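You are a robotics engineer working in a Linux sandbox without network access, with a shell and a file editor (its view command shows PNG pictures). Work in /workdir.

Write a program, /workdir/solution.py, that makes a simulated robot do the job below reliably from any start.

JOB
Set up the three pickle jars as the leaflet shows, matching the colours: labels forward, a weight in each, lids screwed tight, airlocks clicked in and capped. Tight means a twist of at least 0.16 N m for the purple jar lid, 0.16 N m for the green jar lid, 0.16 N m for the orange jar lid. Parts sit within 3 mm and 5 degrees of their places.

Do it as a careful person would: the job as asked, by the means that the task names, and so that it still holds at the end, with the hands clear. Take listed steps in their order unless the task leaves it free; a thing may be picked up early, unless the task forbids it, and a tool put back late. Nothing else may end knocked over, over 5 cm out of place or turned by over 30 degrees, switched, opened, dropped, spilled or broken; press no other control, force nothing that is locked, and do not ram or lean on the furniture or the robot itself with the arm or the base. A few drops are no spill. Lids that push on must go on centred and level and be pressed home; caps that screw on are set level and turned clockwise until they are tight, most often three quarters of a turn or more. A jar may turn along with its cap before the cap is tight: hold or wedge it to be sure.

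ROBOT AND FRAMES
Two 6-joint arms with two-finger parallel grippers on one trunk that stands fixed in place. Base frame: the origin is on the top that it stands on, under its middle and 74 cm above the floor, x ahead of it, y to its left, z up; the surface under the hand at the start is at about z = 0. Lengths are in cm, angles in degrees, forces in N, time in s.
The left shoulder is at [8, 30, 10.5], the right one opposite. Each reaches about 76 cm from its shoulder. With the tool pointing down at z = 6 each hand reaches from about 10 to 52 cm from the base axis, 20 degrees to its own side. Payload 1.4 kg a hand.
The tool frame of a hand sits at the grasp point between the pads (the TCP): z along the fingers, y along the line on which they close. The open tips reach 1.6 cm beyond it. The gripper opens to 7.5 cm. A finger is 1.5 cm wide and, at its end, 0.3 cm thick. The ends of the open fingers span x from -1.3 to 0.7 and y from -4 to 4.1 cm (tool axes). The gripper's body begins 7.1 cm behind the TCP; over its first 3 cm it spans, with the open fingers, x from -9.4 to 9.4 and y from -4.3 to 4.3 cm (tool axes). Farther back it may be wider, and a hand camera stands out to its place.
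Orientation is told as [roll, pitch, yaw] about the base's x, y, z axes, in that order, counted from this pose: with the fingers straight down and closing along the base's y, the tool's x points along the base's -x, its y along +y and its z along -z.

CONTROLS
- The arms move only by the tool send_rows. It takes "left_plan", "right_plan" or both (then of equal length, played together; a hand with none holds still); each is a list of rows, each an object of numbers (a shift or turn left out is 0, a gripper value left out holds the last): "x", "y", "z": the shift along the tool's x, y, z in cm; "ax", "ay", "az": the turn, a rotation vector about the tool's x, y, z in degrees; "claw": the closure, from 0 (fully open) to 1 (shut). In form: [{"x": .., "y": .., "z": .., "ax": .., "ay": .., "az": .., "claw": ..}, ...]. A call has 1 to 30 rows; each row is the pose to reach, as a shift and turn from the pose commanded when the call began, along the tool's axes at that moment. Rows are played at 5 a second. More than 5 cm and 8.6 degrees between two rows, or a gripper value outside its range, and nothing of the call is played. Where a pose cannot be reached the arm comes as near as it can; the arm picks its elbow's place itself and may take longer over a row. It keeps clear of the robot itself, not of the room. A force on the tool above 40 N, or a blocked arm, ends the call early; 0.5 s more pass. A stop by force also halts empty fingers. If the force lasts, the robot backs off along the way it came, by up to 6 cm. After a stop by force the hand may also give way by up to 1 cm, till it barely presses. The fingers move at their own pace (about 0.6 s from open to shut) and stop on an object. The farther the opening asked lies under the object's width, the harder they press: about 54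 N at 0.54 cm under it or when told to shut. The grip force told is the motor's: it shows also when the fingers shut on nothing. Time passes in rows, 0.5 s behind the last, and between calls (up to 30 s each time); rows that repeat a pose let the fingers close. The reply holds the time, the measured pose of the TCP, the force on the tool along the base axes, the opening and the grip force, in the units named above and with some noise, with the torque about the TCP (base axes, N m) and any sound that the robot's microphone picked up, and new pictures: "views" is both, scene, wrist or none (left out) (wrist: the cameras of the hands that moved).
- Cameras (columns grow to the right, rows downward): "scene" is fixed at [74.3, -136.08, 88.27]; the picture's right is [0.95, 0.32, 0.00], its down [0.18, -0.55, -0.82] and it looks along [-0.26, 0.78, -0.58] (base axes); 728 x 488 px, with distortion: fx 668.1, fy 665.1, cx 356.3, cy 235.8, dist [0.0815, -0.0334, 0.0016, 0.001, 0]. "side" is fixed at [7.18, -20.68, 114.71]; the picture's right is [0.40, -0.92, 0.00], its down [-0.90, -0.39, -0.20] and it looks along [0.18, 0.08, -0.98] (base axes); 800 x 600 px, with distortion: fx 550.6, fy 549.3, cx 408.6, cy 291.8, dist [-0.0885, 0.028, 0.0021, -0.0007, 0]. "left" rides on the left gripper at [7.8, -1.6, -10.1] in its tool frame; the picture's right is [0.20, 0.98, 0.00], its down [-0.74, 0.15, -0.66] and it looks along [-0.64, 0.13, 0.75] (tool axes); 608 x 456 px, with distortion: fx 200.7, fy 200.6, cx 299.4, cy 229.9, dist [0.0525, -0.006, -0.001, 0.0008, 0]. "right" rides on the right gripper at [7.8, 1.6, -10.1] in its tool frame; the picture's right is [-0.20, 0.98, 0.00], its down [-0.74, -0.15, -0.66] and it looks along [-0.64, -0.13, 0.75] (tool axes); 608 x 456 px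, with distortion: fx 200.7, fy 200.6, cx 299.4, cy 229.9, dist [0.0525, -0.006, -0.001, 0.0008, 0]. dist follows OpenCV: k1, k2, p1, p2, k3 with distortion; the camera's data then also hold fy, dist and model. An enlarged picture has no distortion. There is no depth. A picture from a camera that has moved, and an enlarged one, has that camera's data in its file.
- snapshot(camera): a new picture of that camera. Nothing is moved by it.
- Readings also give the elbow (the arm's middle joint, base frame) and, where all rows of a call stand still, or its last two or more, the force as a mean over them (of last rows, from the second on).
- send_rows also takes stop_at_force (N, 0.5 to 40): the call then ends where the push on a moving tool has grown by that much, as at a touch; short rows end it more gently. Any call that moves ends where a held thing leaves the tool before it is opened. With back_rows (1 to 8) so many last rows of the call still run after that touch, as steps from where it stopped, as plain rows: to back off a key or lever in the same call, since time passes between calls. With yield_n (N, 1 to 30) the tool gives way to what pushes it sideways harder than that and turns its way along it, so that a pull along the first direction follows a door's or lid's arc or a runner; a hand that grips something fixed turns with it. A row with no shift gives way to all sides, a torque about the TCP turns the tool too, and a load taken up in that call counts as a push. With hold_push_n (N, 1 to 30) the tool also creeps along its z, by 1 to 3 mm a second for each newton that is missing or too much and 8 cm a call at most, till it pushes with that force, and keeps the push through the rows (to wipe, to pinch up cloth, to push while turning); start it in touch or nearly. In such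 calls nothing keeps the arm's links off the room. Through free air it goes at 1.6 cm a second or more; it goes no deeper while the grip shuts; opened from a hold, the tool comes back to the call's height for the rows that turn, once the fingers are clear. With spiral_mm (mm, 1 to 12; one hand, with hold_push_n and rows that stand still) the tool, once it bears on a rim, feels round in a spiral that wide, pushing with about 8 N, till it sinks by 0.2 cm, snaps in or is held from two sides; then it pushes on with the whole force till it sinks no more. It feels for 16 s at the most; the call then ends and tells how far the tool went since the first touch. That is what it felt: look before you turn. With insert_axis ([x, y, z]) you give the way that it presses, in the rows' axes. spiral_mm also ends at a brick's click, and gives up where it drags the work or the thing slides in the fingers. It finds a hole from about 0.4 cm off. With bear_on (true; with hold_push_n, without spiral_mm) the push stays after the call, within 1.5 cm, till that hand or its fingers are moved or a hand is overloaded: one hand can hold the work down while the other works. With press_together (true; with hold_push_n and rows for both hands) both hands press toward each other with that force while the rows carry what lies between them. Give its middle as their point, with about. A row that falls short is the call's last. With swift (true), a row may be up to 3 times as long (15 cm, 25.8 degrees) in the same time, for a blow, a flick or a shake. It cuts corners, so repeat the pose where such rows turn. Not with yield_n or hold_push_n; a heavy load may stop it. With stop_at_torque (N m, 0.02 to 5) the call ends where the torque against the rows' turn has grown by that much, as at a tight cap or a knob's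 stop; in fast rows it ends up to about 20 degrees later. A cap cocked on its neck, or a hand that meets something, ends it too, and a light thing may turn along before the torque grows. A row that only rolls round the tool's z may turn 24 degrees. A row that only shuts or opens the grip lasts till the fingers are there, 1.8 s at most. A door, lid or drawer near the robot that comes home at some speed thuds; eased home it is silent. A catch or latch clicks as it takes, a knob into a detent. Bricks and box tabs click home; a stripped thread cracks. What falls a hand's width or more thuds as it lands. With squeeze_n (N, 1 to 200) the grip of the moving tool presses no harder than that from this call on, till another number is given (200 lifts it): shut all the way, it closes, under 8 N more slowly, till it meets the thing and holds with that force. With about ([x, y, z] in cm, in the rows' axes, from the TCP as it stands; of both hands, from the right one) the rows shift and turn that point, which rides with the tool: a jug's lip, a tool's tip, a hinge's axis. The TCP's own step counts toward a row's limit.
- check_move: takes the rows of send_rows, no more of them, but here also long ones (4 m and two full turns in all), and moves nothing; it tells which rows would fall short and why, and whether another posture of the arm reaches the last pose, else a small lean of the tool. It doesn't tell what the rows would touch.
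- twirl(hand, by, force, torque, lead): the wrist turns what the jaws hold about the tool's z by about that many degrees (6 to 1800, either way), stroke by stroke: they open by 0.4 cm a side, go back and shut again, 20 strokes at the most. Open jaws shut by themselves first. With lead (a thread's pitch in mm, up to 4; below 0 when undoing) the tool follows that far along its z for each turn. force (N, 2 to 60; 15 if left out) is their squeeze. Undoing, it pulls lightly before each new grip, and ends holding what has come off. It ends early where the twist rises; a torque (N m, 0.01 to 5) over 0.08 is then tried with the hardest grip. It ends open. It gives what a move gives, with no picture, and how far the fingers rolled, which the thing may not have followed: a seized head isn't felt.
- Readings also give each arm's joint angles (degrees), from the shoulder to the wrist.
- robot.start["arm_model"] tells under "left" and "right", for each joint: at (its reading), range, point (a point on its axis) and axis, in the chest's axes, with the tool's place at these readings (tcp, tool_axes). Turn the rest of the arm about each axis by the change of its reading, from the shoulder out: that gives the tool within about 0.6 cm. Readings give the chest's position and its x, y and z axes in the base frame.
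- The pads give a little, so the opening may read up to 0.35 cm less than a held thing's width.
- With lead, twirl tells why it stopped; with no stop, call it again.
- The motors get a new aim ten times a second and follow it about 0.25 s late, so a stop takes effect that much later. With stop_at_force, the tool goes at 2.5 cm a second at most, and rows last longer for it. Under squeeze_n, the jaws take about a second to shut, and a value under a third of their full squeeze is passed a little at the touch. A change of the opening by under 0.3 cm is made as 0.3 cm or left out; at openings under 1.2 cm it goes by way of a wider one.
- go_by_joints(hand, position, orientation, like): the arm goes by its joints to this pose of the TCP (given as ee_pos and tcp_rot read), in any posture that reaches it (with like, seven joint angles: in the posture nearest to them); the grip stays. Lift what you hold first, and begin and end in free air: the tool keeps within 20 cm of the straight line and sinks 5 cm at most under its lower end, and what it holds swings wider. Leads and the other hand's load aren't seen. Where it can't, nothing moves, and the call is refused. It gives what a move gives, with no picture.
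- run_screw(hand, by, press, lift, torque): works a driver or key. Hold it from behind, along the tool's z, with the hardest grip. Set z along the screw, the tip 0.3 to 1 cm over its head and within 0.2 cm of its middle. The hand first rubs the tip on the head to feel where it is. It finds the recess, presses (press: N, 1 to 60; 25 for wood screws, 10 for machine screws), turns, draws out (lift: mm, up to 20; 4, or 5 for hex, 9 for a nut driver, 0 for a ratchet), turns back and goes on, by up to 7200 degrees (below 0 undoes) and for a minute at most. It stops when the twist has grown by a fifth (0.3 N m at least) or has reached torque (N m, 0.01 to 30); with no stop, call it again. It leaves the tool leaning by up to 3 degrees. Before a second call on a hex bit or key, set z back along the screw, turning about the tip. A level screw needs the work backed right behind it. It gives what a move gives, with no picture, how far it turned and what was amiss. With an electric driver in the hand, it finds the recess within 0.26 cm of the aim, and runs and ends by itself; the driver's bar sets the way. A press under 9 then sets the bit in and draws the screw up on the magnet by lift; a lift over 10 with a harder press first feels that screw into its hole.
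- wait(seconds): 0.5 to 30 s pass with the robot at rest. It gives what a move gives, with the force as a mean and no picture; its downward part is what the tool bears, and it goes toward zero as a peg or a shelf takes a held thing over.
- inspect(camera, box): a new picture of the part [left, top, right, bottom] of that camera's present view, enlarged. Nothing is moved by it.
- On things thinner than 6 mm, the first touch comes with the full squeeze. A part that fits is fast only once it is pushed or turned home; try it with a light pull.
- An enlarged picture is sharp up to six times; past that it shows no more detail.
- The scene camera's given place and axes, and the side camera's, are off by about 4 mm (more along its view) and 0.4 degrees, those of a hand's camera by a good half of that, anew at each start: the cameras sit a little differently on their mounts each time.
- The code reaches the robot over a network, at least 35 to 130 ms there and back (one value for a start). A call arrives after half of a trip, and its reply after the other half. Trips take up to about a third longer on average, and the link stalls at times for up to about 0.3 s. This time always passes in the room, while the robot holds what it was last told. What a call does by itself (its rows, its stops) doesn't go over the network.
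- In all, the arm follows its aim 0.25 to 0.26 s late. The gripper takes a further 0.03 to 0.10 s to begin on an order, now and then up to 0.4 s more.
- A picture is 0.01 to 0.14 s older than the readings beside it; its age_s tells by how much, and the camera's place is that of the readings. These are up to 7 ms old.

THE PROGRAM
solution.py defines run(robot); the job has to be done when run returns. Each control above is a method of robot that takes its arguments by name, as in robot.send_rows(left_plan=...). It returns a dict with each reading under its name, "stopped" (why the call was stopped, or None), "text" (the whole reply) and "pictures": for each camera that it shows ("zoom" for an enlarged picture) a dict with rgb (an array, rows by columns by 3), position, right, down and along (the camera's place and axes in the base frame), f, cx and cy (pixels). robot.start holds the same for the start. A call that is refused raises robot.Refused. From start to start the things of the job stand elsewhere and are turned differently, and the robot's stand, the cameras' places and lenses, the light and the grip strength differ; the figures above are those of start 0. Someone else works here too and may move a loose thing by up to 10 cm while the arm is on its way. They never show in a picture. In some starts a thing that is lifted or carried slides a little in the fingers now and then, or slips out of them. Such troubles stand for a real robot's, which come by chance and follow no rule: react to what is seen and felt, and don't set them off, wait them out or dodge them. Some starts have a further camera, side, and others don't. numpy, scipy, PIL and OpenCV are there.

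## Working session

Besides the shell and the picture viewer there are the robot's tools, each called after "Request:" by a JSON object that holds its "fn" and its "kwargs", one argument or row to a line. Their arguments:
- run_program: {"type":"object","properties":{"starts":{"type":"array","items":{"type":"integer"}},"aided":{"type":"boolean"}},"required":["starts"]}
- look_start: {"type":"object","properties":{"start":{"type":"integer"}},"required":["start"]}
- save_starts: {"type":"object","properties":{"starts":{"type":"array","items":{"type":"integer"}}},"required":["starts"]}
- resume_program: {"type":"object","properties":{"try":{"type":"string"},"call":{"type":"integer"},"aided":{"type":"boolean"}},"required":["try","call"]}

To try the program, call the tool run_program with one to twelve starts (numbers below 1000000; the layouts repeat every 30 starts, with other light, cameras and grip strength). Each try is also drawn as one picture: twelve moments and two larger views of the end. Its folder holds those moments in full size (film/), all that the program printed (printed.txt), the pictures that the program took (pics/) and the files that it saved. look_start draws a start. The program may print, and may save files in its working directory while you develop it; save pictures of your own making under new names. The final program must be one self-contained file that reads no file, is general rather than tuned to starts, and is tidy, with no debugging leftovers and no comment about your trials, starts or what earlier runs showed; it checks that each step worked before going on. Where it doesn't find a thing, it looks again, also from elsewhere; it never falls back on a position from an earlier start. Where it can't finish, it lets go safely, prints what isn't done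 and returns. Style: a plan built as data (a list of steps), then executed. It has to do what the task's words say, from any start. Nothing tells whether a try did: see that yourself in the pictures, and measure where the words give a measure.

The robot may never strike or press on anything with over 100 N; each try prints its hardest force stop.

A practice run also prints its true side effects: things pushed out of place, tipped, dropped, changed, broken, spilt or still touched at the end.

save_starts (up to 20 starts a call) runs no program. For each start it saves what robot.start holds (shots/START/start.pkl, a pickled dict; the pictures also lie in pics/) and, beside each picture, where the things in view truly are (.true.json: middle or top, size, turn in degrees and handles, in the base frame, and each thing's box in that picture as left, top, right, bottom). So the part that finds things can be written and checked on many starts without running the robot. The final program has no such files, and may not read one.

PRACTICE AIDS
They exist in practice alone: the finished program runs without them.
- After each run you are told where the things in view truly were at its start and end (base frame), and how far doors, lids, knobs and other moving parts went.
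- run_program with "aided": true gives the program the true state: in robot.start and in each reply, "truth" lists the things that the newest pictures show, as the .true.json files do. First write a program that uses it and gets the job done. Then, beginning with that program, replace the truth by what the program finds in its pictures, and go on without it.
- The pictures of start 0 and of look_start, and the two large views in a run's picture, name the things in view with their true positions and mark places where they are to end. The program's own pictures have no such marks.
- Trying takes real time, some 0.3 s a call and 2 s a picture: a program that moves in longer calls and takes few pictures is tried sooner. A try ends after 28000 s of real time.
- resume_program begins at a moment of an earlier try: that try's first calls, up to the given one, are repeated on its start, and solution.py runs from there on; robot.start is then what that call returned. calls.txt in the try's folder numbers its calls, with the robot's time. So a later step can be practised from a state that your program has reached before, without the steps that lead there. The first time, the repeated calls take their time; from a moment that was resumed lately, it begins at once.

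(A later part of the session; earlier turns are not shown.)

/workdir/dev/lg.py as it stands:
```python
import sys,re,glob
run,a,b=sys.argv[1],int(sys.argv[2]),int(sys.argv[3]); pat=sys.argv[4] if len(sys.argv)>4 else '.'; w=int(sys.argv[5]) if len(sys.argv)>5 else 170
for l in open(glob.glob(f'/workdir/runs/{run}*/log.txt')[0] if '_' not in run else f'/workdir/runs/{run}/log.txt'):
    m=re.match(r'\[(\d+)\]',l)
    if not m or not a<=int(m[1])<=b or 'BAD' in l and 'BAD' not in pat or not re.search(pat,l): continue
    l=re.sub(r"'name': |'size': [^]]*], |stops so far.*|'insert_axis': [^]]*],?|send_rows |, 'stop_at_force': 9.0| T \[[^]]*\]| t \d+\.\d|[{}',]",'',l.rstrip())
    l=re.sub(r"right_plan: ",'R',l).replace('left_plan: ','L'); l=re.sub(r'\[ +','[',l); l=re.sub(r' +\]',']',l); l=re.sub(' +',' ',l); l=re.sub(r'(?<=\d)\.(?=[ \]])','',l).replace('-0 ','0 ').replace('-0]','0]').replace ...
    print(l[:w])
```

View /workdir/runs/038_start66/film.png

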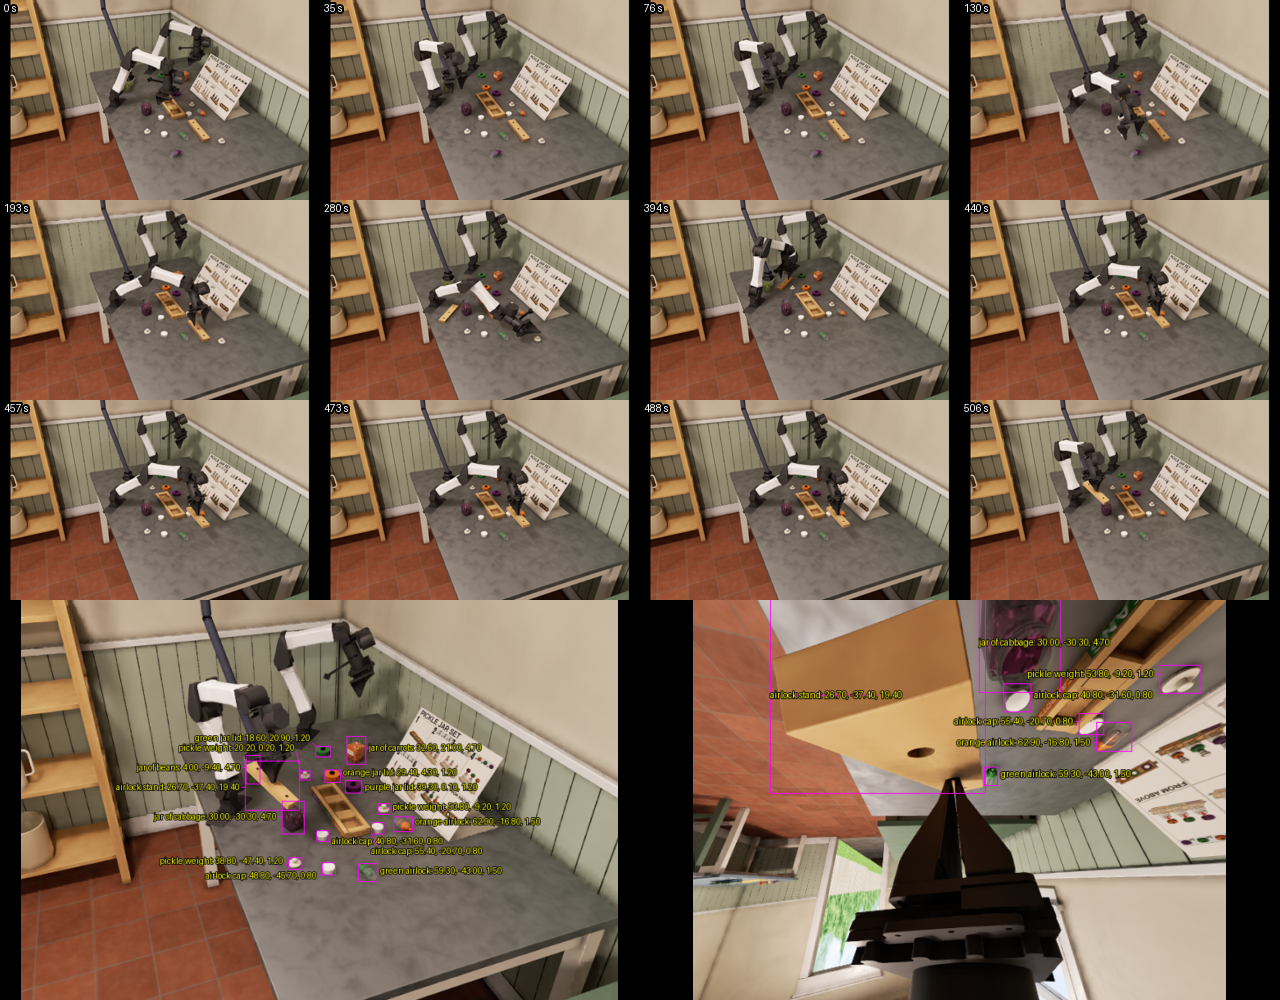

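```bash
cd /workdir/dev; python lg.py 038_start66 254 272 '.' 260 | grep -v identify | head -70; python lg.py 038_start66 79 92 '.' 260 | grep -v identify | head -40
```

```text
[254] m stand ok q 0.87 vis 0.84 moved [-0.2 0 0.1 0 0.1 -0.2] at [11.98 4.16 1.01] lean 0.1 err [-0.02 0.26 0.11] tilt 0 yaw 90.0 -90 right
[255] R1 pos [12.19 3.37 5.99] F [-0.8 -2.2 -0.2] w 6.19 0.0
[256] m stand ok q 0.79 vis 0.85 moved [-0.4 0.1 0.1 0 0 -0.1] at [12.04 4.54 1] lean 0.1 err [0.04 0.64 0.1] tilt 0 yaw 90.0 -90 right
[257] R7 pos [12.22 4.15 2.79] F [-0.5 -1.8 -0.1] w 6.19 0.0
[258] R2 pos [12.18 3.92 2.25] F [-0.3 0.1 1.6] w 6.19 0.1
[259] R5 squeeze_n: 40 pos [12.14 3.95 2.21] F [-0.49 -1.92 0.22] w 4.39 33.5
[260] R3 pos [12.09 3.78 5.05] F [-0.4 -0.1 -2.5] w 4.39 34.0
[260] == put_down right arr(1 4 4)
[261] R30 pos [60.42 -20.99 8.07] F [-4.5 -1.7 -1.3] w 4.39 33.3
[262] R7 pos [65.11 -33.57 5.18] F [2.5 0.1 0.1] w 4.39 33.2
[263] R5 pos [65.64 -33.51 3.47] F [0.3 -0.1 0.5] w 1.25 0.0 STOP stopped in row 5 (right hand): the held thing left the tool; the commanded pose is now the measured one stopped in row 5 (right hand): the held thing left the tool; the commanded pose is now the
[264] R6 hold_push_n: 2 pos [65.69 -33.56 3.0] F [0.72 0.52 2.03] w 0.0 19.3
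[264] !! put_down the stand has slipped out of the fingers
[264] !! put_stand_back the stand has slipped out of the fingers
[264] == recover
[265] wait seconds: 0.5 pos [65.68 -33.56 3.0] F [0.39 0.12 2.33] w 0.0 18.8
[266] wait seconds: 0.5 pos [65.68 -33.56 2.99] F [0.42 0.51 2.25] w 0.0 19.1
[267] R2 pos [65.7 -33.62 3.02] F [-2.42 -0.01 0.64] w 0.32 0.1
[268] R7 pos [64.53 -33.54 11.71] F [5.4 -0.2 0.7] w 0.32 0.1
[268] == search
[269] ~ airlock stand [12.0 3.9 0.9] -> [65.0 -33.9 9.4] yaw 90.0 -44.0 tilt 1
[271] == set_upright
[271] == put_stand_back
[79] == pick purple airlock@[60.86 -58.26 1.5] Move(right cost 12.3 final to [22.32 -13.1 1.48] tilts [39.01 15])
[80] R23 pos [60.32 -57.47 6.98] F [-5.8 2.6 -1.0] w 7.5 0.0
[81] R1 pos [60.25 -57.85 6.75] F [1.5 -0.5 -0.1] w 7.5 0.0
[82] m purple airlock ok q 0.46 vis 1.00 moved [-0.1 0 0.3 -1.6 1.3 -3.7] at [60.66 -58.53 1.45] lean 88.5 err [0.06 -0.33 -0.05] tilt 90 yaw -122.0 -124 right
[83] R1 pos [59.25 -57.69 6.57] F [-5.5 2.3 -1.1] w 7.5 0.0
[84] R2 pos [58.95 -57.57 6.0] F [4.4 -0.9 0.5] w 7.5 0.0
[85] R3 pos [59.25 -57.69 6.67] F [4.3 -2.3 -0.3] w 7.5 0.2
[86] R2 pos [58.95 -57.53 6.32] F [4.6 -1.8 0.8] w 7.5 0.1
[87] R3 pos [59.25 -57.77 6.78] F [-4.5 2.5 -1.0] w 7.5 0.1
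[88] R2 pos [59.1 -57.65 6.47] F [-6.6 1.9 -1.0] w 7.5 0.0
[89] R3 pos [58.93 -57.61 6.19] F [-1.0 1.0 -0.8] w 7.5 0.1
[89] !! pick the right hand is held back
[89] !! lay_out the right hand is held back
[89] == recover
[90] wait seconds: 0.5 pos [58.93 -57.61 6.2] F [-0.63 0.51 -0.57] w 7.5 0.2
[91] wait seconds: 0.5 pos [58.94 -57.62 6.21] F [-0.67 0.25 -0.92] w 7.5 0.1
[92] R5 pos [57.0 -56.57 11.55] F [4.0 -3.8 1.8] w 7.5 0.2
[92] == search
[92] == set_upright
[92] == lay_out
```

```bash
cd /workdir/dev; python lg.py 038_start83 600 660 '.' 230 | grep -v identify | head -100
```

```text
[600] m orange lid ok q 0.67 vis 1.00 moved [0.1 -0.1 -0.1 -0.9 -0.1 0] at [47.44 -23.45 9.86] lean 0.9 err [0.04 -0.15 -0.14] tilt 0 yaw -104.0 -45 right
[600] CHECKPOINT 09_600
[600] cpu 165
[600] == screw_lid green
[600] == put_in lid green
[601] == pick green lid@[14.96 22.02 1.2] Move(right cost 5.7 final to [40.29 -16.32 10.7] tilts [48 48])
[602] R2 pos [47.3 -23.76 15.14] F [-2.99 -0.26 -1.56] w 7.49 0.1
[603] R30 pos [25.94 9.52 15.79] F [0.1 -2.0 0.3] w 7.49 0.1
[604] R10 pos [15.46 21.9 6.27] F [-2.9 -3.5 0.5] w 7.49 0.1
[605] m green lid ok q 0.64 vis 1.00 moved [0.3 0 0.6 0.1 -0.2 0] at [14.8 22.28 1.76] lean 0.2 err [-0.1 0.08 0.56] tilt 0 yaw 24.0 120 right
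[606] R2 pos [15.29 22.33 6.88] F [1.0 2.3 -0.2] w 7.49 0.0
[607] m green lid ok q 0.61 vis 1.00 moved [0.2 0.2 0.6 0.1 -0.2 0] at [14.59 22.34 1.82] lean 0.4 err [-0.31 0.14 0.62] tilt 0 yaw 24.0 120 right
[608] R7 pos [14.79 22.22 3.84] F [0.7 -0.1 0.6] w 7.49 0.0
[609] R2 pos [14.84 22.28 3.01] F [-0.5 -2.3 0.8] w 7.49 0.0
[610] R5 squeeze_n: 40 pos [14.83 22.36 3.01] F [0.24 -0.11 0.14] w 5.74 37.1
[611] R4 pos [14.86 22.35 5.69] F [0.1 -0.4 -1.1] w 5.74 37.3
[612] held green lid ok q 0.70 vis 0.88 moved [0 0 0 0.2 -0.4 0.1] at [14.59 22.37 4.51] lean 0.7 err [-0.41 0.07 0.61] tilt 0 yaw 24.0 120 right
[613] R30 pos [41.56 -15.24 17.37] F [2.8 0.4 2.4] w 5.74 36.9
[614] R4 pos [39.7 -16.59 14.56] F [1.1 0.3 1.3] w 5.74 36.7
[615] held green lid ok q 0.64 vis 0.86 moved [0.5 -0.3 -0.4 0 4 0.1] at [40.92 -16.41 13.02] lean 4.3 err [0.72 -0.01 -0.48] tilt 0 yaw -70.0 25 right
[616] sight_rack rack ok q 0.77 vis 0.26 moved [0.1 0 0 0.1 0 -0.2] at [40.37 -16.35 1.21] lean 0.1 right
[617] R3 pos [39.09 -16.59 13.55] F [2.3 -0.4 1.0] w 5.74 36.9
[618] held green lid ok q 0.65 vis 0.87 moved [0.6 0 -0.1 -0.4 -0.9 0.1] at [40.86 -16.16 12.06] lean 1.4 err [1.16 0.34 -0.44] tilt 5 yaw -71.0 25 right
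[619] sight_rack rack ok q 0.79 vis 0.28 moved [0 0.1 0 0 0 -0.1] at [40.3 -16.23 1.19] lean 0.0 right
[620] R1 pos [38.9 -16.69 13.58] F [-1.9 -0.6 -1.3] w 5.74 37.0
[621] R1 pos [38.74 -16.64 13.56] F [0.1 -0.4 -1.2] w 5.74 36.9
[622] R1 pos [38.69 -16.67 13.61] F [-1.4 -1.0 -1.6] w 5.74 36.6
[623] R1 pos [38.6 -16.73 13.47] F [1.6 0.6 1.2] w 5.74 36.8
[624] held green lid ok q 0.63 vis 0.88 moved [0 0 0 -0.1 0 0.1] at [40.3 -16.31 11.95] lean 0.3 err [1.1 0.29 -0.45] tilt 3 yaw -71.0 25 right
[625] R1 pos [38.41 -16.76 13.2] F [2.1 0.5 0.3] w 5.74 36.3
[626] R1 pos [38.45 -16.66 13.21] F [1.0 -0.2 0.5] w 5.74 36.8
[627] R1 pos [38.51 -16.69 13.23] F [0.5 -0.7 0.6] w 5.74 36.9
[628] R3 squeeze_n: 6.0 pos [38.54 -16.68 13.24] F [-0.25 -0.35 0.36] w 5.81 7.9
[629] R2 pos [38.57 -16.68 12.79] F [0.3 -0.3 1.1] w 5.81 7.7
[630] R1 pos [38.56 -16.68 12.78] F [0.4 0.3 0.5] w 5.81 8.2
[631] R6 hold_push_n: 3 pos [38.94 -16.59 12.41] F [-1.95 -0.57 3.23] w 5.81 7.7
[631] SINK green lid True [0.41 0.12 0.16]
[632] R3 squeeze_n: 1 pos [38.96 -16.61 12.29] F [-0.93 -0.49 2.63] w 5.81 5.1
[633] R2 pos [38.86 -16.67 12.11] F [-0.93 -0.69 -0.17] w 7.42 0.0
[634] R5 pos [38.78 -16.68 15.97] F [-0.5 0.0 -0.7] w 7.42 0.1
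[635] ~ pickle weight [40.3 -16.4 8.4] -> [40.4 -16.4 8.4] yaw -119.0 -119.0 tilt 0
[635] ~ green jar lid [39.2 -16.6 12.4] -> [39.5 -16.5 10.8] yaw -71.0 -72.0 tilt 24
[635] m green lid NO q 0.19 vis 1.00 moved [-0.3 -0.4 -0.1 7.5 -6.4 0] at [39.58 -16.45 10.73] lean 9.8 err [0.08 0.05 -0.07] tilt 24 yaw -72.0 -45 right
[636] R7 pos [36.52 -17.51 18.02] F [-1.0 -0.6 -1.4] w 7.42 0.0
[637] m green lid NO q 0.25 vis 1.00 moved [-0.4 -0.7 -0.2 5.5 -4.3 0] at [39.38 -16.52 10.6] lean 7.0 err [-0.12 -0.02 -0.2] tilt 24 yaw -72.0 -45 right
[638] R11 pos [38.85 -19.99 17.83] F [0.1 0.6 -1.3] w 7.42 0.0
[639] m green lid NO q 0.15 vis 1.00 moved [-0.5 -0.9 -0.3 1.6 -2.4 0] at [39.25 -16.6 10.52] lean 2.9 err [-0.25 -0.1 -0.28] tilt 24 yaw -72.0 -45 right
[640] R21 pos [36.43 -14.52 17.87] F [1.4 1.5 1.9] w 7.42 0.1
[641] m green lid NO q 0.21 vis 1.00 moved [1 0.3 -0.4 5.3 -3.7 0] at [41.01 -16.83 10.37] lean 6.5 err [1.51 -0.33 -0.43] tilt 24 yaw -72.0 -45 right
[641] == lose green lid@[40.28 -16.31 10.8]
[641] !! lose the green lid is no longer where it was
[641] !! put_in the green lid is no longer where it was
[641] !! screw_lid the green lid is no longer where it was
[641] == recover
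[642] wait seconds: 0.5 pos [36.42 -14.48 17.85] F [0.05 -0.46 -0.44] w 7.42 0.1
[643] wait seconds: 0.5 pos [36.42 -14.47 17.85] F [0.04 -0.73 -0.3] w 7.42 0.0
[643] == search
[648] R11 pos [27.67 -24.08 22.04] F [-1.2 1.3 -1.2] w 7.42 0.1
[653] R6 pos [21.43 -13.95 22.03] F [0.7 1.5 0.5] w 7.42 0.0
[654] R1 pos [21.69 -13.99 21.96] F [0.6 0.1 0.1] w 7.42 0.0
[659] R13 pos [26.75 -37.58 21.96] F [1.3 0.4 0.7] w 7.42 0.1
```

```bash
cd /workdir/runs/038_start83/fits; python /workdir/dev/mont.py /tmp/m.png 3 520 0605_measure_lid.jpg 0607_measure_lid.jpg 0612_measure_held_lid.jpg 0615_measure_held_lid.jpg 0618_measure_held_lid.jpg 0624_measure_held_lid.jpg; cd /workdir/src; cat d_vision.py
```

```text
# ---------------------------------------------------------------- measuring in pictures

# Each colour's hues (where they begin, are sure, and end) and the saturation at which it is sure.
HUES = {'purple': ((270, 288, 342, 356), 0.42), 'green': ((48, 62, 132, 150), 0.42),
        'orange': ((12, 20, 31, 38), 0.5), 'wood': ((24, 32, 48, 58), 0.33)}
ON_TOP = ('top', 'dark', 'bright', 'hollow')  # the looks of pieces that show from above only


def saturation(rgb):
    return np.ptp(rgb, axis=-1) / (rgb.max(-1) + 12)


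def tint(rgb, colour, faint=False):
    """How surely (0 to 1) the pixels have this colour, which is faint behind glass."""
    hues, sure = HUES[colour]
    hue = cv2.cvtColor(np.float32(rgb), cv2.COLOR_RGB2HSV)[..., 0] if rgb.size else rgb[..., 0]
    strength = np.interp(saturation(rgb), (0.04, 0.16, sure), (0, 0.7, 1)) if faint else ramp(saturation(rgb), 0.14, sure)
    return np.float32(np.interp(hue, hues, (0, 1, 1, 0)) * strength)


def edge_likeness(look, colour, inner, outer):
    """How well (0 to 1) the colours inside and outside an edge suit a piece with this look."""
    light = (inner.sum(-1) + 20) / (outer.sum(-1) + 20)
    if look in ('paint', 'pickles', 'wood'):
        colour = 'wood' if look == 'wood' else colour
        return ramp(tint(inner, colour) - tint(outer, colour), 0.12, 0.5)
    if look in ('plastic', 'thin plastic'):
        as_vivid = ramp(np.ptp(outer, axis=-1) / (np.ptp(inner, axis=-1) + 1), 0.5, 0.85)
        return ramp(tint(inner, colour) - tint(outer, colour) * as_vivid, 0.12, 0.5) * (1 if look == 'plastic' else 0.5)
    if look == 'dark':
        return tint(outer, colour) * ramp(light, 0.87, 0.6)
    if look == 'hollow':
        return 0.5 * tint(outer, 'wood') * ramp(light, 0.92, 0.7)
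    if look == 'cavity':
        return ramp(light, 0.95, 0.8) * (tint(outer, colour) if colour else ramp(saturation(outer), 0.35, 0.2))
    if look == 'glass':
        return 0.6 - 0.5 * tint(inner, colour) * ramp(tint(outer, colour), 0.6, 0.2)
    if look == 'label':
        return ramp((inner.min(-1) + 10) / (outer.min(-1) + 10), 1.2, 1.6) * ramp(saturation(outer) - saturation(inner), 0.04, 0.16)
    if look == 'top':
        return tint(inner, colour) * ramp(light, 1.05, 1.2)
    if look == 'bright':
        return ramp(saturation(inner), 0.35, 0.2) * ramp(light, 1.02, 1.15)
    return ramp(saturation(inner), 0.5, 0.35)


def camera_pose(picture):
    u, _, v = np.linalg.svd(np.column_stack([picture['right'], picture['down'], picture['along']]))
    pose = frame(picture['position'])
    pose[:3, :3] = u @ v
    return pose


class View:
    """A picture with its camera's pose and lens, and the convex point sets that hide parts of it."""

    def __init__(self, picture, pose, balance, screens=()):
        self.image = cv2.GaussianBlur(picture['rgb'].astype(np.float32), (0, 0), 0.7) * np.float32(balance)
        self.size = np.array(self.image.shape[1::-1])
        self.focal = np.array([picture['f'], picture.get('fy', picture['f'])])
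        self.centre = np.array([picture['cx'], picture['cy']])
        self.lens = picture.get('dist', (0, 0, 0, 0))[:4]
        self.pose = pose
        self.screens = list(screens)

    def depth(self, points):
        return (points - place(self.pose)) @ self.pose[:3, 2]

    def flat(self, points):
        local = to_local(self.pose, points)
        return local[..., :2] / np.maximum(local[..., 2:], 0.05)

    def pixel(self, points):
        x, y = np.moveaxis(self.flat(points), -1, 0)
        k1, k2, p1, p2 = self.lens
        r2 = np.minimum(x * x + y * y, 4)
        scale = 1 + k1 * r2 + k2 * r2 * r2
        bent = [x * scale + 2 * p1 * x * y + p2 * (r2 + 2 * x * x), y * scale + p1 * (r2 + 2 * y * y) + 2 * p2 * x * y]
        return np.stack(bent, -1) * self.focal + self.centre

    def shows(self, pixels, margin=3):
        return ((pixels >= margin) & (pixels <= self.size - 1 - margin)).all(-1)

    def sample(self, pixels, image=None):
        image = self.image if image is None else image
        where = pixels.astype(np.float32).reshape(len(pixels), -1, 2)
        values = cv2.remap(image, where, None, cv2.INTER_LINEAR, borderMode=cv2.BORDER_REPLICATE)
        return values.reshape(pixels.shape[:-1] + image.shape[2:])

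    def hull(self, points):
        """The points that make the outline of a convex set, in order."""
        points = points[self.depth(points) > 0.8]
        if len(points) < 3:
            return points[:0]
        return points[cv2.convexHull(self.flat(points).astype(np.float32), returnPoints=False)[:, 0]]

    def covers(self, hull, points, margin):
        """Which points appear inside an outline, or within a margin (as an angle in radians) of it."""
        if len(hull) < 3:
            return np.zeros(len(points), bool)
        corners = self.flat(hull)
        outward = unit(np.roll(corners, -1, 0) - corners)[:, ::-1] * [1, -1]
        return (self.flat(points) @ outward.T - (corners * outward).sum(1) < margin).all(1)

    def hides(self, points, margin=0.012):
        hidden = np.zeros(len(points), bool)
        for screen in self.screens:
            covered = self.covers(self.hull(screen), points, margin)
            if covered.any():
                walls = ConvexHull(screen).equations
                outward = walls[(points @ walls[:, :3].T + walls[:, 3]).argmax(1), :3]
                hidden |= covered & ((outward * unit(place(self.pose) - points)).sum(1) < 0.25)
        return hidden


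def turned_away(piece, eye):
    """Whether a piece that shows from one side only has its back to the eye."""
    points, look = piece
    middle = points.mean(0)
    if look == 'label':
        return unit(eye - middle) @ unit(middle * [1, 1, 0]) < 0.3
    return look in ON_TOP and eye[2] < points[:, 2].min() + 1 or look == 'cavity' and eye[2] > -2


def outline(view, shape, pose):
    """The outline of a shape: its points in sight, their tangents and pieces, and what share of all they are."""
    hulls = [view.hull(apply(pose, points)) for points, _ in shape.pieces]
    spacing = max(0.06, 2.5 * norm(place(pose) - place(view.pose)) / view.focal[0])
    parts, eye = [np.zeros((0, 7))], to_local(pose, place(view.pose))
    for index, hull in enumerate(hulls):
        if len(hull) < 3 or turned_away(shape.pieces[index], eye):
            continue
        sides = np.roll(hull, -1, 0) - hull
        ends = np.cumsum(norm(sides))
        along = np.arange(spacing / 2, ends[-1], spacing * (0.4 if shape.pieces[index][1] == 'label' else 1))
        side = np.searchsorted(ends, along)
        tangents = unit(sides[side])
        points = hull[side] + sides[side] - tangents * (ends[side] - along)[:, None]
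        keep = np.ones(len(points), bool)
        for other, (_, look) in enumerate(shape.pieces):
            if other != index and look == shape.pieces[index][1] and look not in ('hollow', 'label'):
                keep &= ~view.covers(hulls[other], points, -0.001)
        parts.append(np.c_[points, tangents, np.full(len(points), index)][keep])
    edges = np.vstack(parts)
    seen = view.shows(view.pixel(edges[:, :3])) & ~view.hides(edges[:, :3])
    return edges[seen, :3], edges[seen, 3:6], edges[seen, 6], seen.sum() / max(len(seen), 1)


def edges_across(view, thing, pixels, outward, pieces, reach):
    """The offsets and scores of the edges that lie on short lines across an outline."""
    steps = np.arange(-reach - 4, reach + 5)
    lines = pixels[:, None] + steps[:, None] * outward[:, None]
    along = outward[:, None, ::-1] * [1.5, -1.5]
    colours = sum(view.sample(lines + k * along) for k in (-1, 0, 1)) / 3
    slope = norm(colours[:, 2:] - colours[:, :-2]) * 160 / (colours[:, 1:-1].max(-1) + 40)
    before, peak, after = slope[:, 2:-4], slope[:, 3:-3], slope[:, 4:-2]
    inner, outer = (colours[:, 1:-7] + colours[:, 2:-6]) / 2, (colours[:, 6:-2] + colours[:, 7:-1]) / 2
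    sharpness = peak - np.minimum(slope[:, :-6], slope[:, 6:])
    scores = ramp(np.minimum(sharpness, 3 * sharpness - peak), 3, 14) * (peak > before) * (peak >= after)
    scores *= view.shows(lines[:, 4:-4])
    for index, (_, look) in enumerate(thing.shape.pieces):
        own = pieces == index
        scores[own] *= edge_likeness(look, thing.colour, inner[own], outer[own])
    offsets = steps[4:-4] + 0.5 * (before - after) / np.minimum(before - 2 * peak + after, -1e-6)
    return np.where(scores > 0, offsets, 0), scores.astype(float)


def consensus(offsets, scores, slopes, amounts, blur, draws=600):
    """Of many changes that put a few outline points on edges, the one that puts the most of them there."""
    count, reach = slopes.shape[1], offsets.shape[1] // 2
    if not scores.any():
        return -amounts
    drawn = np.random.default_rng(0).choice(scores.size, (draws, count + 1), p=scores.ravel() / scores.sum())
    chosen = slopes[drawn // scores.shape[1]] / blur
    stiffness = np.swapaxes(chosen, 1, 2) @ chosen + np.eye(count)
    pull = np.einsum('dpc,dp->dc', chosen, offsets.ravel()[drawn] / blur) - amounts
    changes = np.vstack([np.zeros(count), np.linalg.solve(stiffness, pull[..., None])[..., 0]])
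    steps = np.arange(-reach, reach + 1)
    support = np.minimum(scores @ np.exp(-0.5 * ((steps[:, None] - steps) / blur) ** 2), 1)
    expected = np.rint(changes @ slopes.T).astype(int)
    found = support[np.arange(len(slopes)), np.clip(expected, -reach, reach) + reach] * (np.abs(expected) <= reach)
    return changes[(found.mean(1) - 0.003 * np.square(amounts + changes).sum(1)).argmax()]


@dataclass
class Fit:
    pose: np.ndarray
    quality: float  # the share of the visible outline that lies on a suitable edge
    in_sight: float  # the share of the outline that is visible
    by_piece: list  # the quality of each piece's outline
    amounts: np.ndarray
    covariance: np.ndarray


def fit(view, thing, start, freedom, reaches=(20, 10, 5, 3)):
    """Move a thing from a start pose until its outline lies on the picture's edges.

    The columns of freedom are the shifts and turns (in the start's axes) that are one standard deviation.
    """
    count = freedom.shape[1]

    def pose_at(amounts):
        step = amounts @ freedom.T
        return start @ frame(step[..., :3], step[..., 3:])

    amounts, weights, stiffness = np.zeros(count), np.zeros(1), np.eye(count)
    for reach in reaches:
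        pose = pose_at(amounts)
        points, tangents, pieces, in_sight = outline(view, thing.shape, pose)
        if len(points) < 12:
            return Fit(start, 0.0, 0.0, [0.0] * len(thing.shape.pieces), np.zeros(count), np.eye(count))
        pixels = view.pixel(points)
        outward = unit(view.pixel(points + 0.01 * tangents) - pixels)[:, ::-1] * [1, -1]
        offsets, scores = edges_across(view, thing, pixels, outward, pieces, reach)
        nudged = apply(pose_at(amounts + 1e-3 * np.eye(count)), to_local(pose, points))
        slopes = ((view.pixel(nudged) - pixels) * outward).sum(-1).T / 1e-3
        change = consensus(offsets, scores, slopes, amounts, max(reach / 9, 1.0))
        for blur in np.repeat(np.geomspace(max(reach / 6, 1.5), max(reach / 12, 0.8), 3), 2):
            misses = offsets - (slopes @ change)[:, None]
            pulls = scores * np.exp(-0.5 * (misses / blur) ** 2)
            total = pulls.sum(1)
            weights = total / (total + 0.05)
            weighted = slopes.T * weights / (4 * blur * blur)
            stiffness = weighted @ slopes + np.eye(count)
            change += np.linalg.solve(stiffness, weighted @ ((pulls * misses).sum(1) / (total + 1e-9)) - amounts - change)
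        amounts = amounts + change
    by_piece = [weights[pieces == index].sum() / max((pieces == index).sum(), 1) for index in range(len(thing.shape.pieces))]
    due = np.array([look != 'label' for _, look in thing.shape.pieces])[pieces.astype(int)]
    return Fit(pose_at(amounts), weights.sum() / max(due.sum(), 12), in_sight, by_piece, amounts, np.linalg.inv(stiffness))


def freedom(pose, about, axes, shifts, turns):
    """Freedom for a fit: spreads of shifts along the given axes, and of turns round them at a point."""
    axes, lever = pose[:3, :3].T @ axes, to_local(pose, about)
    turning = axes * turns
    return np.block([[axes * shifts, np.radians(np.cross(lever, turning.T).T)], [np.zeros((3, 3)), turning]])


class Calibration:
    """A Kalman filter over both arms' errors and the rack's place, fed with pictures of the rack."""

    def __init__(self, mounts):
        self.mounts = mounts
        self.state = np.zeros(2 * len(ERROR_SPREAD) + 3)
        self.covariance = np.diag(np.square(2 * ERROR_SPREAD + [1.5, 1.5, 3.0]))

    def errors(self, hand, state=None):
        first = len(ERROR_SPREAD) * (hand == 'right')
        return (self.state if state is None else state)[..., first:first + len(ERROR_SPREAD)]

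    def shift(self, hand, state=None):
        """What makes up for the errors in the working posture, where the TCP truly is where it reads."""
        posture = np.array([0, 25, 72.5, 82.5, 0, 0])
        return place(forward(hand, posture) - forward(hand, posture + joint_errors(posture, self.errors(hand, state))))

    def tool(self, hand, reading, state=None):
        """Where the tool truly is when it reads so."""
        joints = backward(hand, reading)
        return moved(forward(hand, joints + joint_errors(joints, self.errors(hand, state))), self.shift(hand, state))

    def joints(self, hand, tool, straightest=ELBOW_BEND):
        """The joint readings at which the tool truly is there."""
        joints = backward(hand, moved(tool, -self.shift(hand)), straightest)
        return joints - joint_errors(joints, self.errors(hand))

    def camera(self, hand, reading, state=None):
        errors = self.errors(hand, state)
        return self.tool(hand, reading, state) @ frame(errors[..., 12:15], errors[..., 15:]) @ self.mounts[hand]

    def rack(self, state=None):
        x, y, yaw = np.moveaxis((self.state if state is None else state)[..., -3:], -1, 0)
        return frame(np.stack([x, y, 0 * x], -1), yaw[..., None] * Z)

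    def learn(self, hand, reading, view, rack):
        """Take in a picture. Returns the rack's pose as this arm has to aim at it from here, or None."""
        states = self.state + 1e-3 * np.vstack([np.zeros(len(self.state)), np.eye(len(self.state))])
        seen = np.linalg.inv(self.camera(hand, reading, states)) @ self.rack(states)
        slopes = between(seen[0], seen[1:]).T / 1e-3
        start = view.pose @ seen[0]
        play = freedom(start, place(view.pose), np.eye(3), [0.06] * 3, [0.2] * 3)
        spread = np.linalg.cholesky(slopes @ self.covariance @ slopes.T + play @ play.T)
        pixels = 2.5 * view.focal[0] * math.sqrt(np.square(spread[:3]).sum()) / norm(place(seen[0]))
        found = fit(view, rack, start, spread, search_reaches(pixels))
        if found.quality < 0.45 or found.in_sight < 0.12:
            return None
        gain = self.covariance @ slopes.T @ np.linalg.inv(spread).T
        self.state = self.state + gain @ found.amounts
        self.covariance = self.covariance + gain @ (found.covariance - np.eye(6)) @ gain.T
        return self.camera(hand, reading) @ np.linalg.inv(view.pose) @ found.pose


def search_reaches(pixels):
    """Ever shorter search lines for a fit whose start may be so many pixels off."""
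    return [reach for reach in (48, 32, 20, 20, 10, 10) if reach < 1.6 * pixels] + [6, 4, 3]
```

View /tmp/m.png

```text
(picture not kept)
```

```bash
cd /workdir/src; cat e_finding.py
```

```text
# ---------------------------------------------------------------- finding things in pictures

def stances(kind, tilts=None):
    """The poses in which a thing leans so (by default: as usual) with its middle over the origin."""
    shape, step = SHAPES[kind], 15.0 if kind in PARTS else 5.0
    return np.concatenate([spin(Z, np.arange(0, 360 if tilt % 180 else shape.period, step)) @ stance(kind, tilt)
                           for tilt in tilts or shape.tilts[:1]])


@functools.cache
def probes(kind):
    """Points inside the part of a thing that has its colour, and points round that part."""
    shape = SHAPES[kind]
    pieces = [points for points, look in shape.pieces if look == shape.pieces[0][1]]
    inner = np.vstack([points - 0.35 * np.clip(points - points.mean(0), -1, 1) for points in pieces])
    whole = np.vstack(pieces)
    x, y, _ = np.abs(whole).max(0) + 1.0
    if kind == 'leaflet':
        inner = apply(BOARD @ frame([0, 0, 15.2], 90 * X), border(19.5, 13.7))
        outer = apply(BOARD @ frame([0, 0, 15.2], 90 * X), border(23, 17.2))
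    elif kind in ('rack', 'stand'):
        outer = border(x, y) + 0.8 * Z
    else:
        outer = rings(*((x * (1.2 if kind == 'jar' else 1), z) for z in np.quantile(whole[:, 2], (0.2, 0.6))))[::3]
    return np.random.default_rng(0).permutation(inner)[:56], outer


def border(half_x, half_y):
    """Points round a level rectangle."""
    along = np.linspace(-1, 1, 10)
    return np.vstack([grid(along, (-1, 1), (0,)), grid((-1, 1), along, (0,))]) * [half_x, half_y, 0]


def likeness(view, thing):
    """A picture of how much the pixels look like the thing; nothing where they are screened."""
    if thing.kind in ('weight', 'cap', 'leaflet'):
        image = 1.5 * np.log((view.image * np.float32([1, 1.05, 1.2])).min(-1) + 20)  # they are a warm white
    elif (thing.kind, thing.colour) == ('airlock', 'orange'):  # wood in the shade has its hue, but is duller
        image = tint(view.image, thing.colour) * np.ptp(view.image, axis=-1) / 110
    else:
        image = tint(view.image, thing.colour or 'wood', faint=thing.kind == 'airlock')
    for screen in view.screens:
        hull = view.hull(screen)
        if len(hull) > 2:
            cv2.fillConvexPoly(image, np.clip(view.pixel(hull), -9999, 9999).round().astype(np.int32), np.nan)
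    return np.pad(image, 1, constant_values=np.nan)


def contrasts(view, image, kind, poses, step=1):
    """For each pose, by how much more a likeness picture holds inside the thing than round it."""
    def values(points):
        points = apply(poses, points[::step])
        pixels = np.where(view.depth(points)[..., None] > 1, view.pixel(points), -1)
        x, y = np.moveaxis(np.clip(pixels.round() + 1, 0, view.size + 1).astype(int), -1, 0)
        return np.sort(image[y, x], -1)

    def share(values, part):
        return np.take_along_axis(values, (part * np.isfinite(values).sum(-1, keepdims=True)).astype(int), -1)[..., 0]

    inner, outer = map(values, probes(kind))
    inside = np.mean([share(inner, part) for part in (0.05, 0.15, 0.3, 0.5, 0.7)], 0)
    outside = np.mean([share(outer, part) for part in (0.3, 0.45, 0.6, 0.75, 0.85)], 0)
    in_sight = np.isfinite(inner).mean(-1) * np.isfinite(outer).mean(-1)
    return np.nan_to_num((inside - outside) * ramp(in_sight, 0.1, 1) ** 0.4)


def likely_poses(view, thing, poses, count, apart):
    """Those of the poses that suit the picture best and lie apart."""
    image = likeness(view, thing)
    poses = poses[view.shows(view.pixel(place(poses)), -view.size.max()) & (view.depth(place(poses)) > 1)]
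    if len(poses) > 20000:
        poses = poses[np.argsort(-contrasts(view, image, thing.kind, poses, 7))[:10000]]
    scores = contrasts(view, image, thing.kind, poses)
    ends = apply(poses, np.array([[0, 0, 0], [0, 0, 2 * thing.shape.middle], [thing.shape.period / 40, 0, 0]]))
    chosen = []
    while len(chosen) < count and scores.max(initial=0) > 0.08:
        best = scores.argmax()
        chosen.append(poses[best])
        scores[norm(ends - ends[best]).max(1) < apart] = 0
    return chosen


def spread(poses, spots):
    return moved(poses, spots[:, None]).reshape(-1, 4, 4)


def fit_resting(view, thing, pose, doubt):
    """Fit a thing that rests within about doubt of a pose."""
    middle = place(pose @ frame(thing.shape.middle * Z))
    tilt = 2.5 if thing.kind == 'airlock' or lean(pose) > 30 else 1.5 if thing.pocket else 0.05
    turn = 0.01 if thing.kind in ROUND and abs(pose[2, 2]) > 0.9 else (6 if thing.kind in PARTS else 2.5) * doubt
    far = view.depth(middle) > 40
    leeway = freedom(pose, middle, np.eye(3), [doubt, doubt, 0.05 if far else 0.3], [tilt, tilt, turn])
    return fit(view, thing, pose, leeway, search_reaches(2 * doubt * view.focal[0] / view.depth(middle)))


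def best_of(fits):
    return max(filter(None, fits), key=lambda found: found.quality * found.in_sight ** 0.3, default=None)


def locate(view, thing, poses, count, apart):
    """The best fit of a thing that begins at one of the likeliest of these poses, or None."""
    return best_of(fit_resting(view, thing, pose, apart / 2) for pose in likely_poses(view, thing, poses, count, apart))


def slide(hold, later):
    """How far a thing has slid and turned at the pads from one hold to another."""
    change = between(frame(Z), later @ np.linalg.inv(hold) @ frame(Z))
    return norm(change[:3]), norm(change[3:])


def fit_held(view, thing, tool, hold, first_hold):
    """Fit a thing that may have slid and turned between the pads."""
    pads = tool @ frame(Z)

    def fit_from(pose, play, reaches):
        leeway = freedom(pose, place(pads), tool[:3, :3], [0.3 * play, 0.15, 0.3 * play], [0.4, 3.0 * play, 0.4])
        return fit(view, thing, pose, leeway, reaches)

    slides = grid(np.linspace(-1.2, 1.2, 9), (0,), np.linspace(-1.2, 1.2, 9), (0,), np.linspace(-30, 30, 13), (0,))
    poses = pads @ frame(slides[:, :3], slides[:, 3:]) @ frame(-Z) @ hold
    unmoved = fit_from(tool @ hold, 1, (20, 10, 6, 4))
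    starts = [*moved(tool @ first_hold, np.outer((0, -0.7, -2), Z)), *likely_poses(view, thing, poses, 3, 0.4)]
    others = [fit_from(pose, 2, (48, 32, 20, 10, 6, 4)) for pose in starts]

    def merit(found):
        shift, turn = slide(first_hold, np.linalg.inv(tool) @ found.pose)
        return found.quality * ramp(found.in_sight, 0, unmoved.in_sight + 1e-9) + 0.03 * (found is unmoved) - 0.03 * shift - 0.005 * turn

    return max([unmoved, *others], key=merit)


def face_colours(view, pose, xs, y, zs):
    """The colours on a patch of a thing's front face, and how clearly (0 to 1) the view shows them."""
    points = apply(pose, grid(xs, (y,), zs))
    pixels = view.pixel(points)
    seen = view.shows(pixels) & ~view.hides(points) & (view.depth(points) > 1)
    square_on = unit(points.mean(0) - place(view.pose)) @ pose[:3, 1]
    return view.sample(pixels[:, None])[seen], ramp(square_on, 0.2, 0.55) * ramp(seen.mean(), 0.3, 0.9)


def note_labels(view, jar, found):
    """Add what a fit shows to the evidence for each face of a jar: above 0 if it looks labelled, below if not."""
    if lean(found.pose) > 30:
        return
    evidence = []
    for pose, outlined in zip(found.pose @ FACES, ramp(np.array(found.by_piece[-4:]), 0.3, 0.6)):
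        colours, clarity = face_colours(view, pose, np.linspace(-1.5, 1.5, 9), -2.8, np.linspace(3.5, 4.7, 5))
        evidence.append(clarity and clarity * (2 * outlined - (1 - outlined) * ramp(tint(colours, jar.colour).mean(), 0.2, 0.5)))
    jar.labels = np.clip(jar.labels + np.array(evidence), -1, 2)


def rack_labels(view, pose):
    """For the rack's front and back and each pocket along it, how much the label there has each colour."""
    labels = np.zeros((2, 3, 3))
    for side, pocket in itertools.product(range(2), range(3)):
        colours, clarity = face_colours(view, pose @ spin(Z, 180 * side), POCKETS[pocket] + np.linspace(-3, 3, 25), -4.5,
                                        np.linspace(0.6, 1.9, 6))
        labels[side, pocket] = [clarity and clarity * tint(colours, colour).mean() for colour in COLOURS]
    return labels
```

```bash
cd /workdir/dev; cat wdrift.py; echo ------; cat wkick.py; echo -----; python wdrift.py '038' | cut -c1-260
```

```text
import sys,re,glob,numpy as np
for run in sorted(glob.glob('/workdir/runs/*_start*')):
    if not re.search(sys.argv[1],run): continue
    try: L=open(run+'/log.txt').read().split('\n')
    except: continue
    jars={}; W=[]; step=''
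    for l in L:
        m=re.search(r'== (screw_lid|click_airlock|put_in weight|put_in cap)',l)
        if m: step=m[1].split()[-1][:5]
        m=re.search(r'~ (jar of \w+|pickle weight) \[(.*?)\] -> \[(.*?)\]',l)
        if not m: continue
        a,b=[np.array([float(x) for x in s.split(',')]) for s in (m[2],m[3])]
        if m[1].startswith('jar'): jars[m[1]]=b
        elif abs(b[2]-8.4)<0.15:
            w=next((w for w in W if np.linalg.norm(w['p']-b)<1.5),None)
            if w is None: W.append(dict(p=b,first=b,d={}))
            else: w['d'][step]=w['d'].get(step,0)+(b-w['p'])[:2]; w['p']=b
    out=[]
    for w in W:
        j=min(jars.values(),key=lambda j:np.linalg.norm((j-w['p'])[:2]))
        f=lambda v:'(%.1f %.1f)'%tuple(v[:2]+0.0)
        out.append('%.2f set%s '%(np.linalg.norm((w['p']-j)[:2]),f(w['first']-j))+' '.join(k+f(v) for k,v in w['d'].items()))
    if out: print(run.split('/')[-1],*out,sep=' | ')
------
import sys,re,glob,numpy as np,collections
out=collections.defaultdict(list); n=collections.Counter()
for run in sorted(glob.glob('/workdir/runs/*_start*')):
    if not re.search(sys.argv[1],run): continue
    try: L=open(run+'/log.txt').read().split('\n')
    except: continue
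    step=''
    for l in L:
        m=re.search(r'== (put_in lid|put_in airlock|put_in weight|put_in cap)',l)
        if m: step=m[1].split()[-1]; n[step]+=1
        if step=='lid' and 'stop_at_torque' in l: step='screw'; n[step]+=1
        if step=='airlock' and "'squeeze_n': 200" in l: step='click'; n[step]+=1
        m=re.search(r'^(\[\d+\]).*~ pickle weight \[(.*?)\] -> \[(.*?)\] yaw (\S+) (\S+)',l)
        if not m: continue
        a,b=[np.array([float(x) for x in s.split(',')]) for s in (m[2],m[3])]
        if abs(a[2]-8.4)<0.15 and abs(b[2]-8.4)<0.15 and step!='weight' and 0.17<np.linalg.norm(a-b)<1.5:
            out[step].append('%s%s %.2f/%d'%(run.split('/')[-1].replace('start',''),m[1],np.linalg.norm(a-b),abs((float(m[4])-float(m[5])+180)%360-180)))
for k in n: print(k,n[k],out[k])
-----
038_start70 | 0.00 set(0.0 0.0) screw(0.0 0.0) | 0.36 set(0.0 0.2) weigh(0.2 0.0) screw(0.1 0.0) | 0.14 set(0.0 0.2) screw(0.1 0.0) cap(0.0 -0.1)
038_start73 | 0.10 set(0.1 0.0)  | 0.14 set(0.0 0.0) screw(0.1 0.1) | 0.10 set(0.2 0.2) weigh(-0.2 -0.2) screw(0.0 0.1) cap(0.0 0.0)
038_start82 | 0.14 set(0.2 -0.1) screw(0.0 0.0) click(-0.1 0.0) | 0.20 set(0.1 0.1) screw(-0.1 0.1) | 0.28 set(0.3 0.2) weigh(0.0 0.0) screw(-0.1 0.1) click(0.1 0.0) cap(-0.1 -0.1)
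038_start83 | 0.22 set(-0.1 -0.3) weigh(0.0 0.0) screw(0.0 0.1) | 0.14 set(0.3 -0.1) weigh(-0.3 0.0) screw(0.1 0.0) | 0.22 set(0.0 -0.2) weigh(-0.1 0.0)
038_start86 | 0.10 set(0.0 -0.1)  | 0.14 set(-0.2 -0.2) weigh(0.2 0.0) screw(0.0 0.1) click(-0.1 0.0) | 0.14 set(0.0 -0.1) cap(-0.1 0.0)
```

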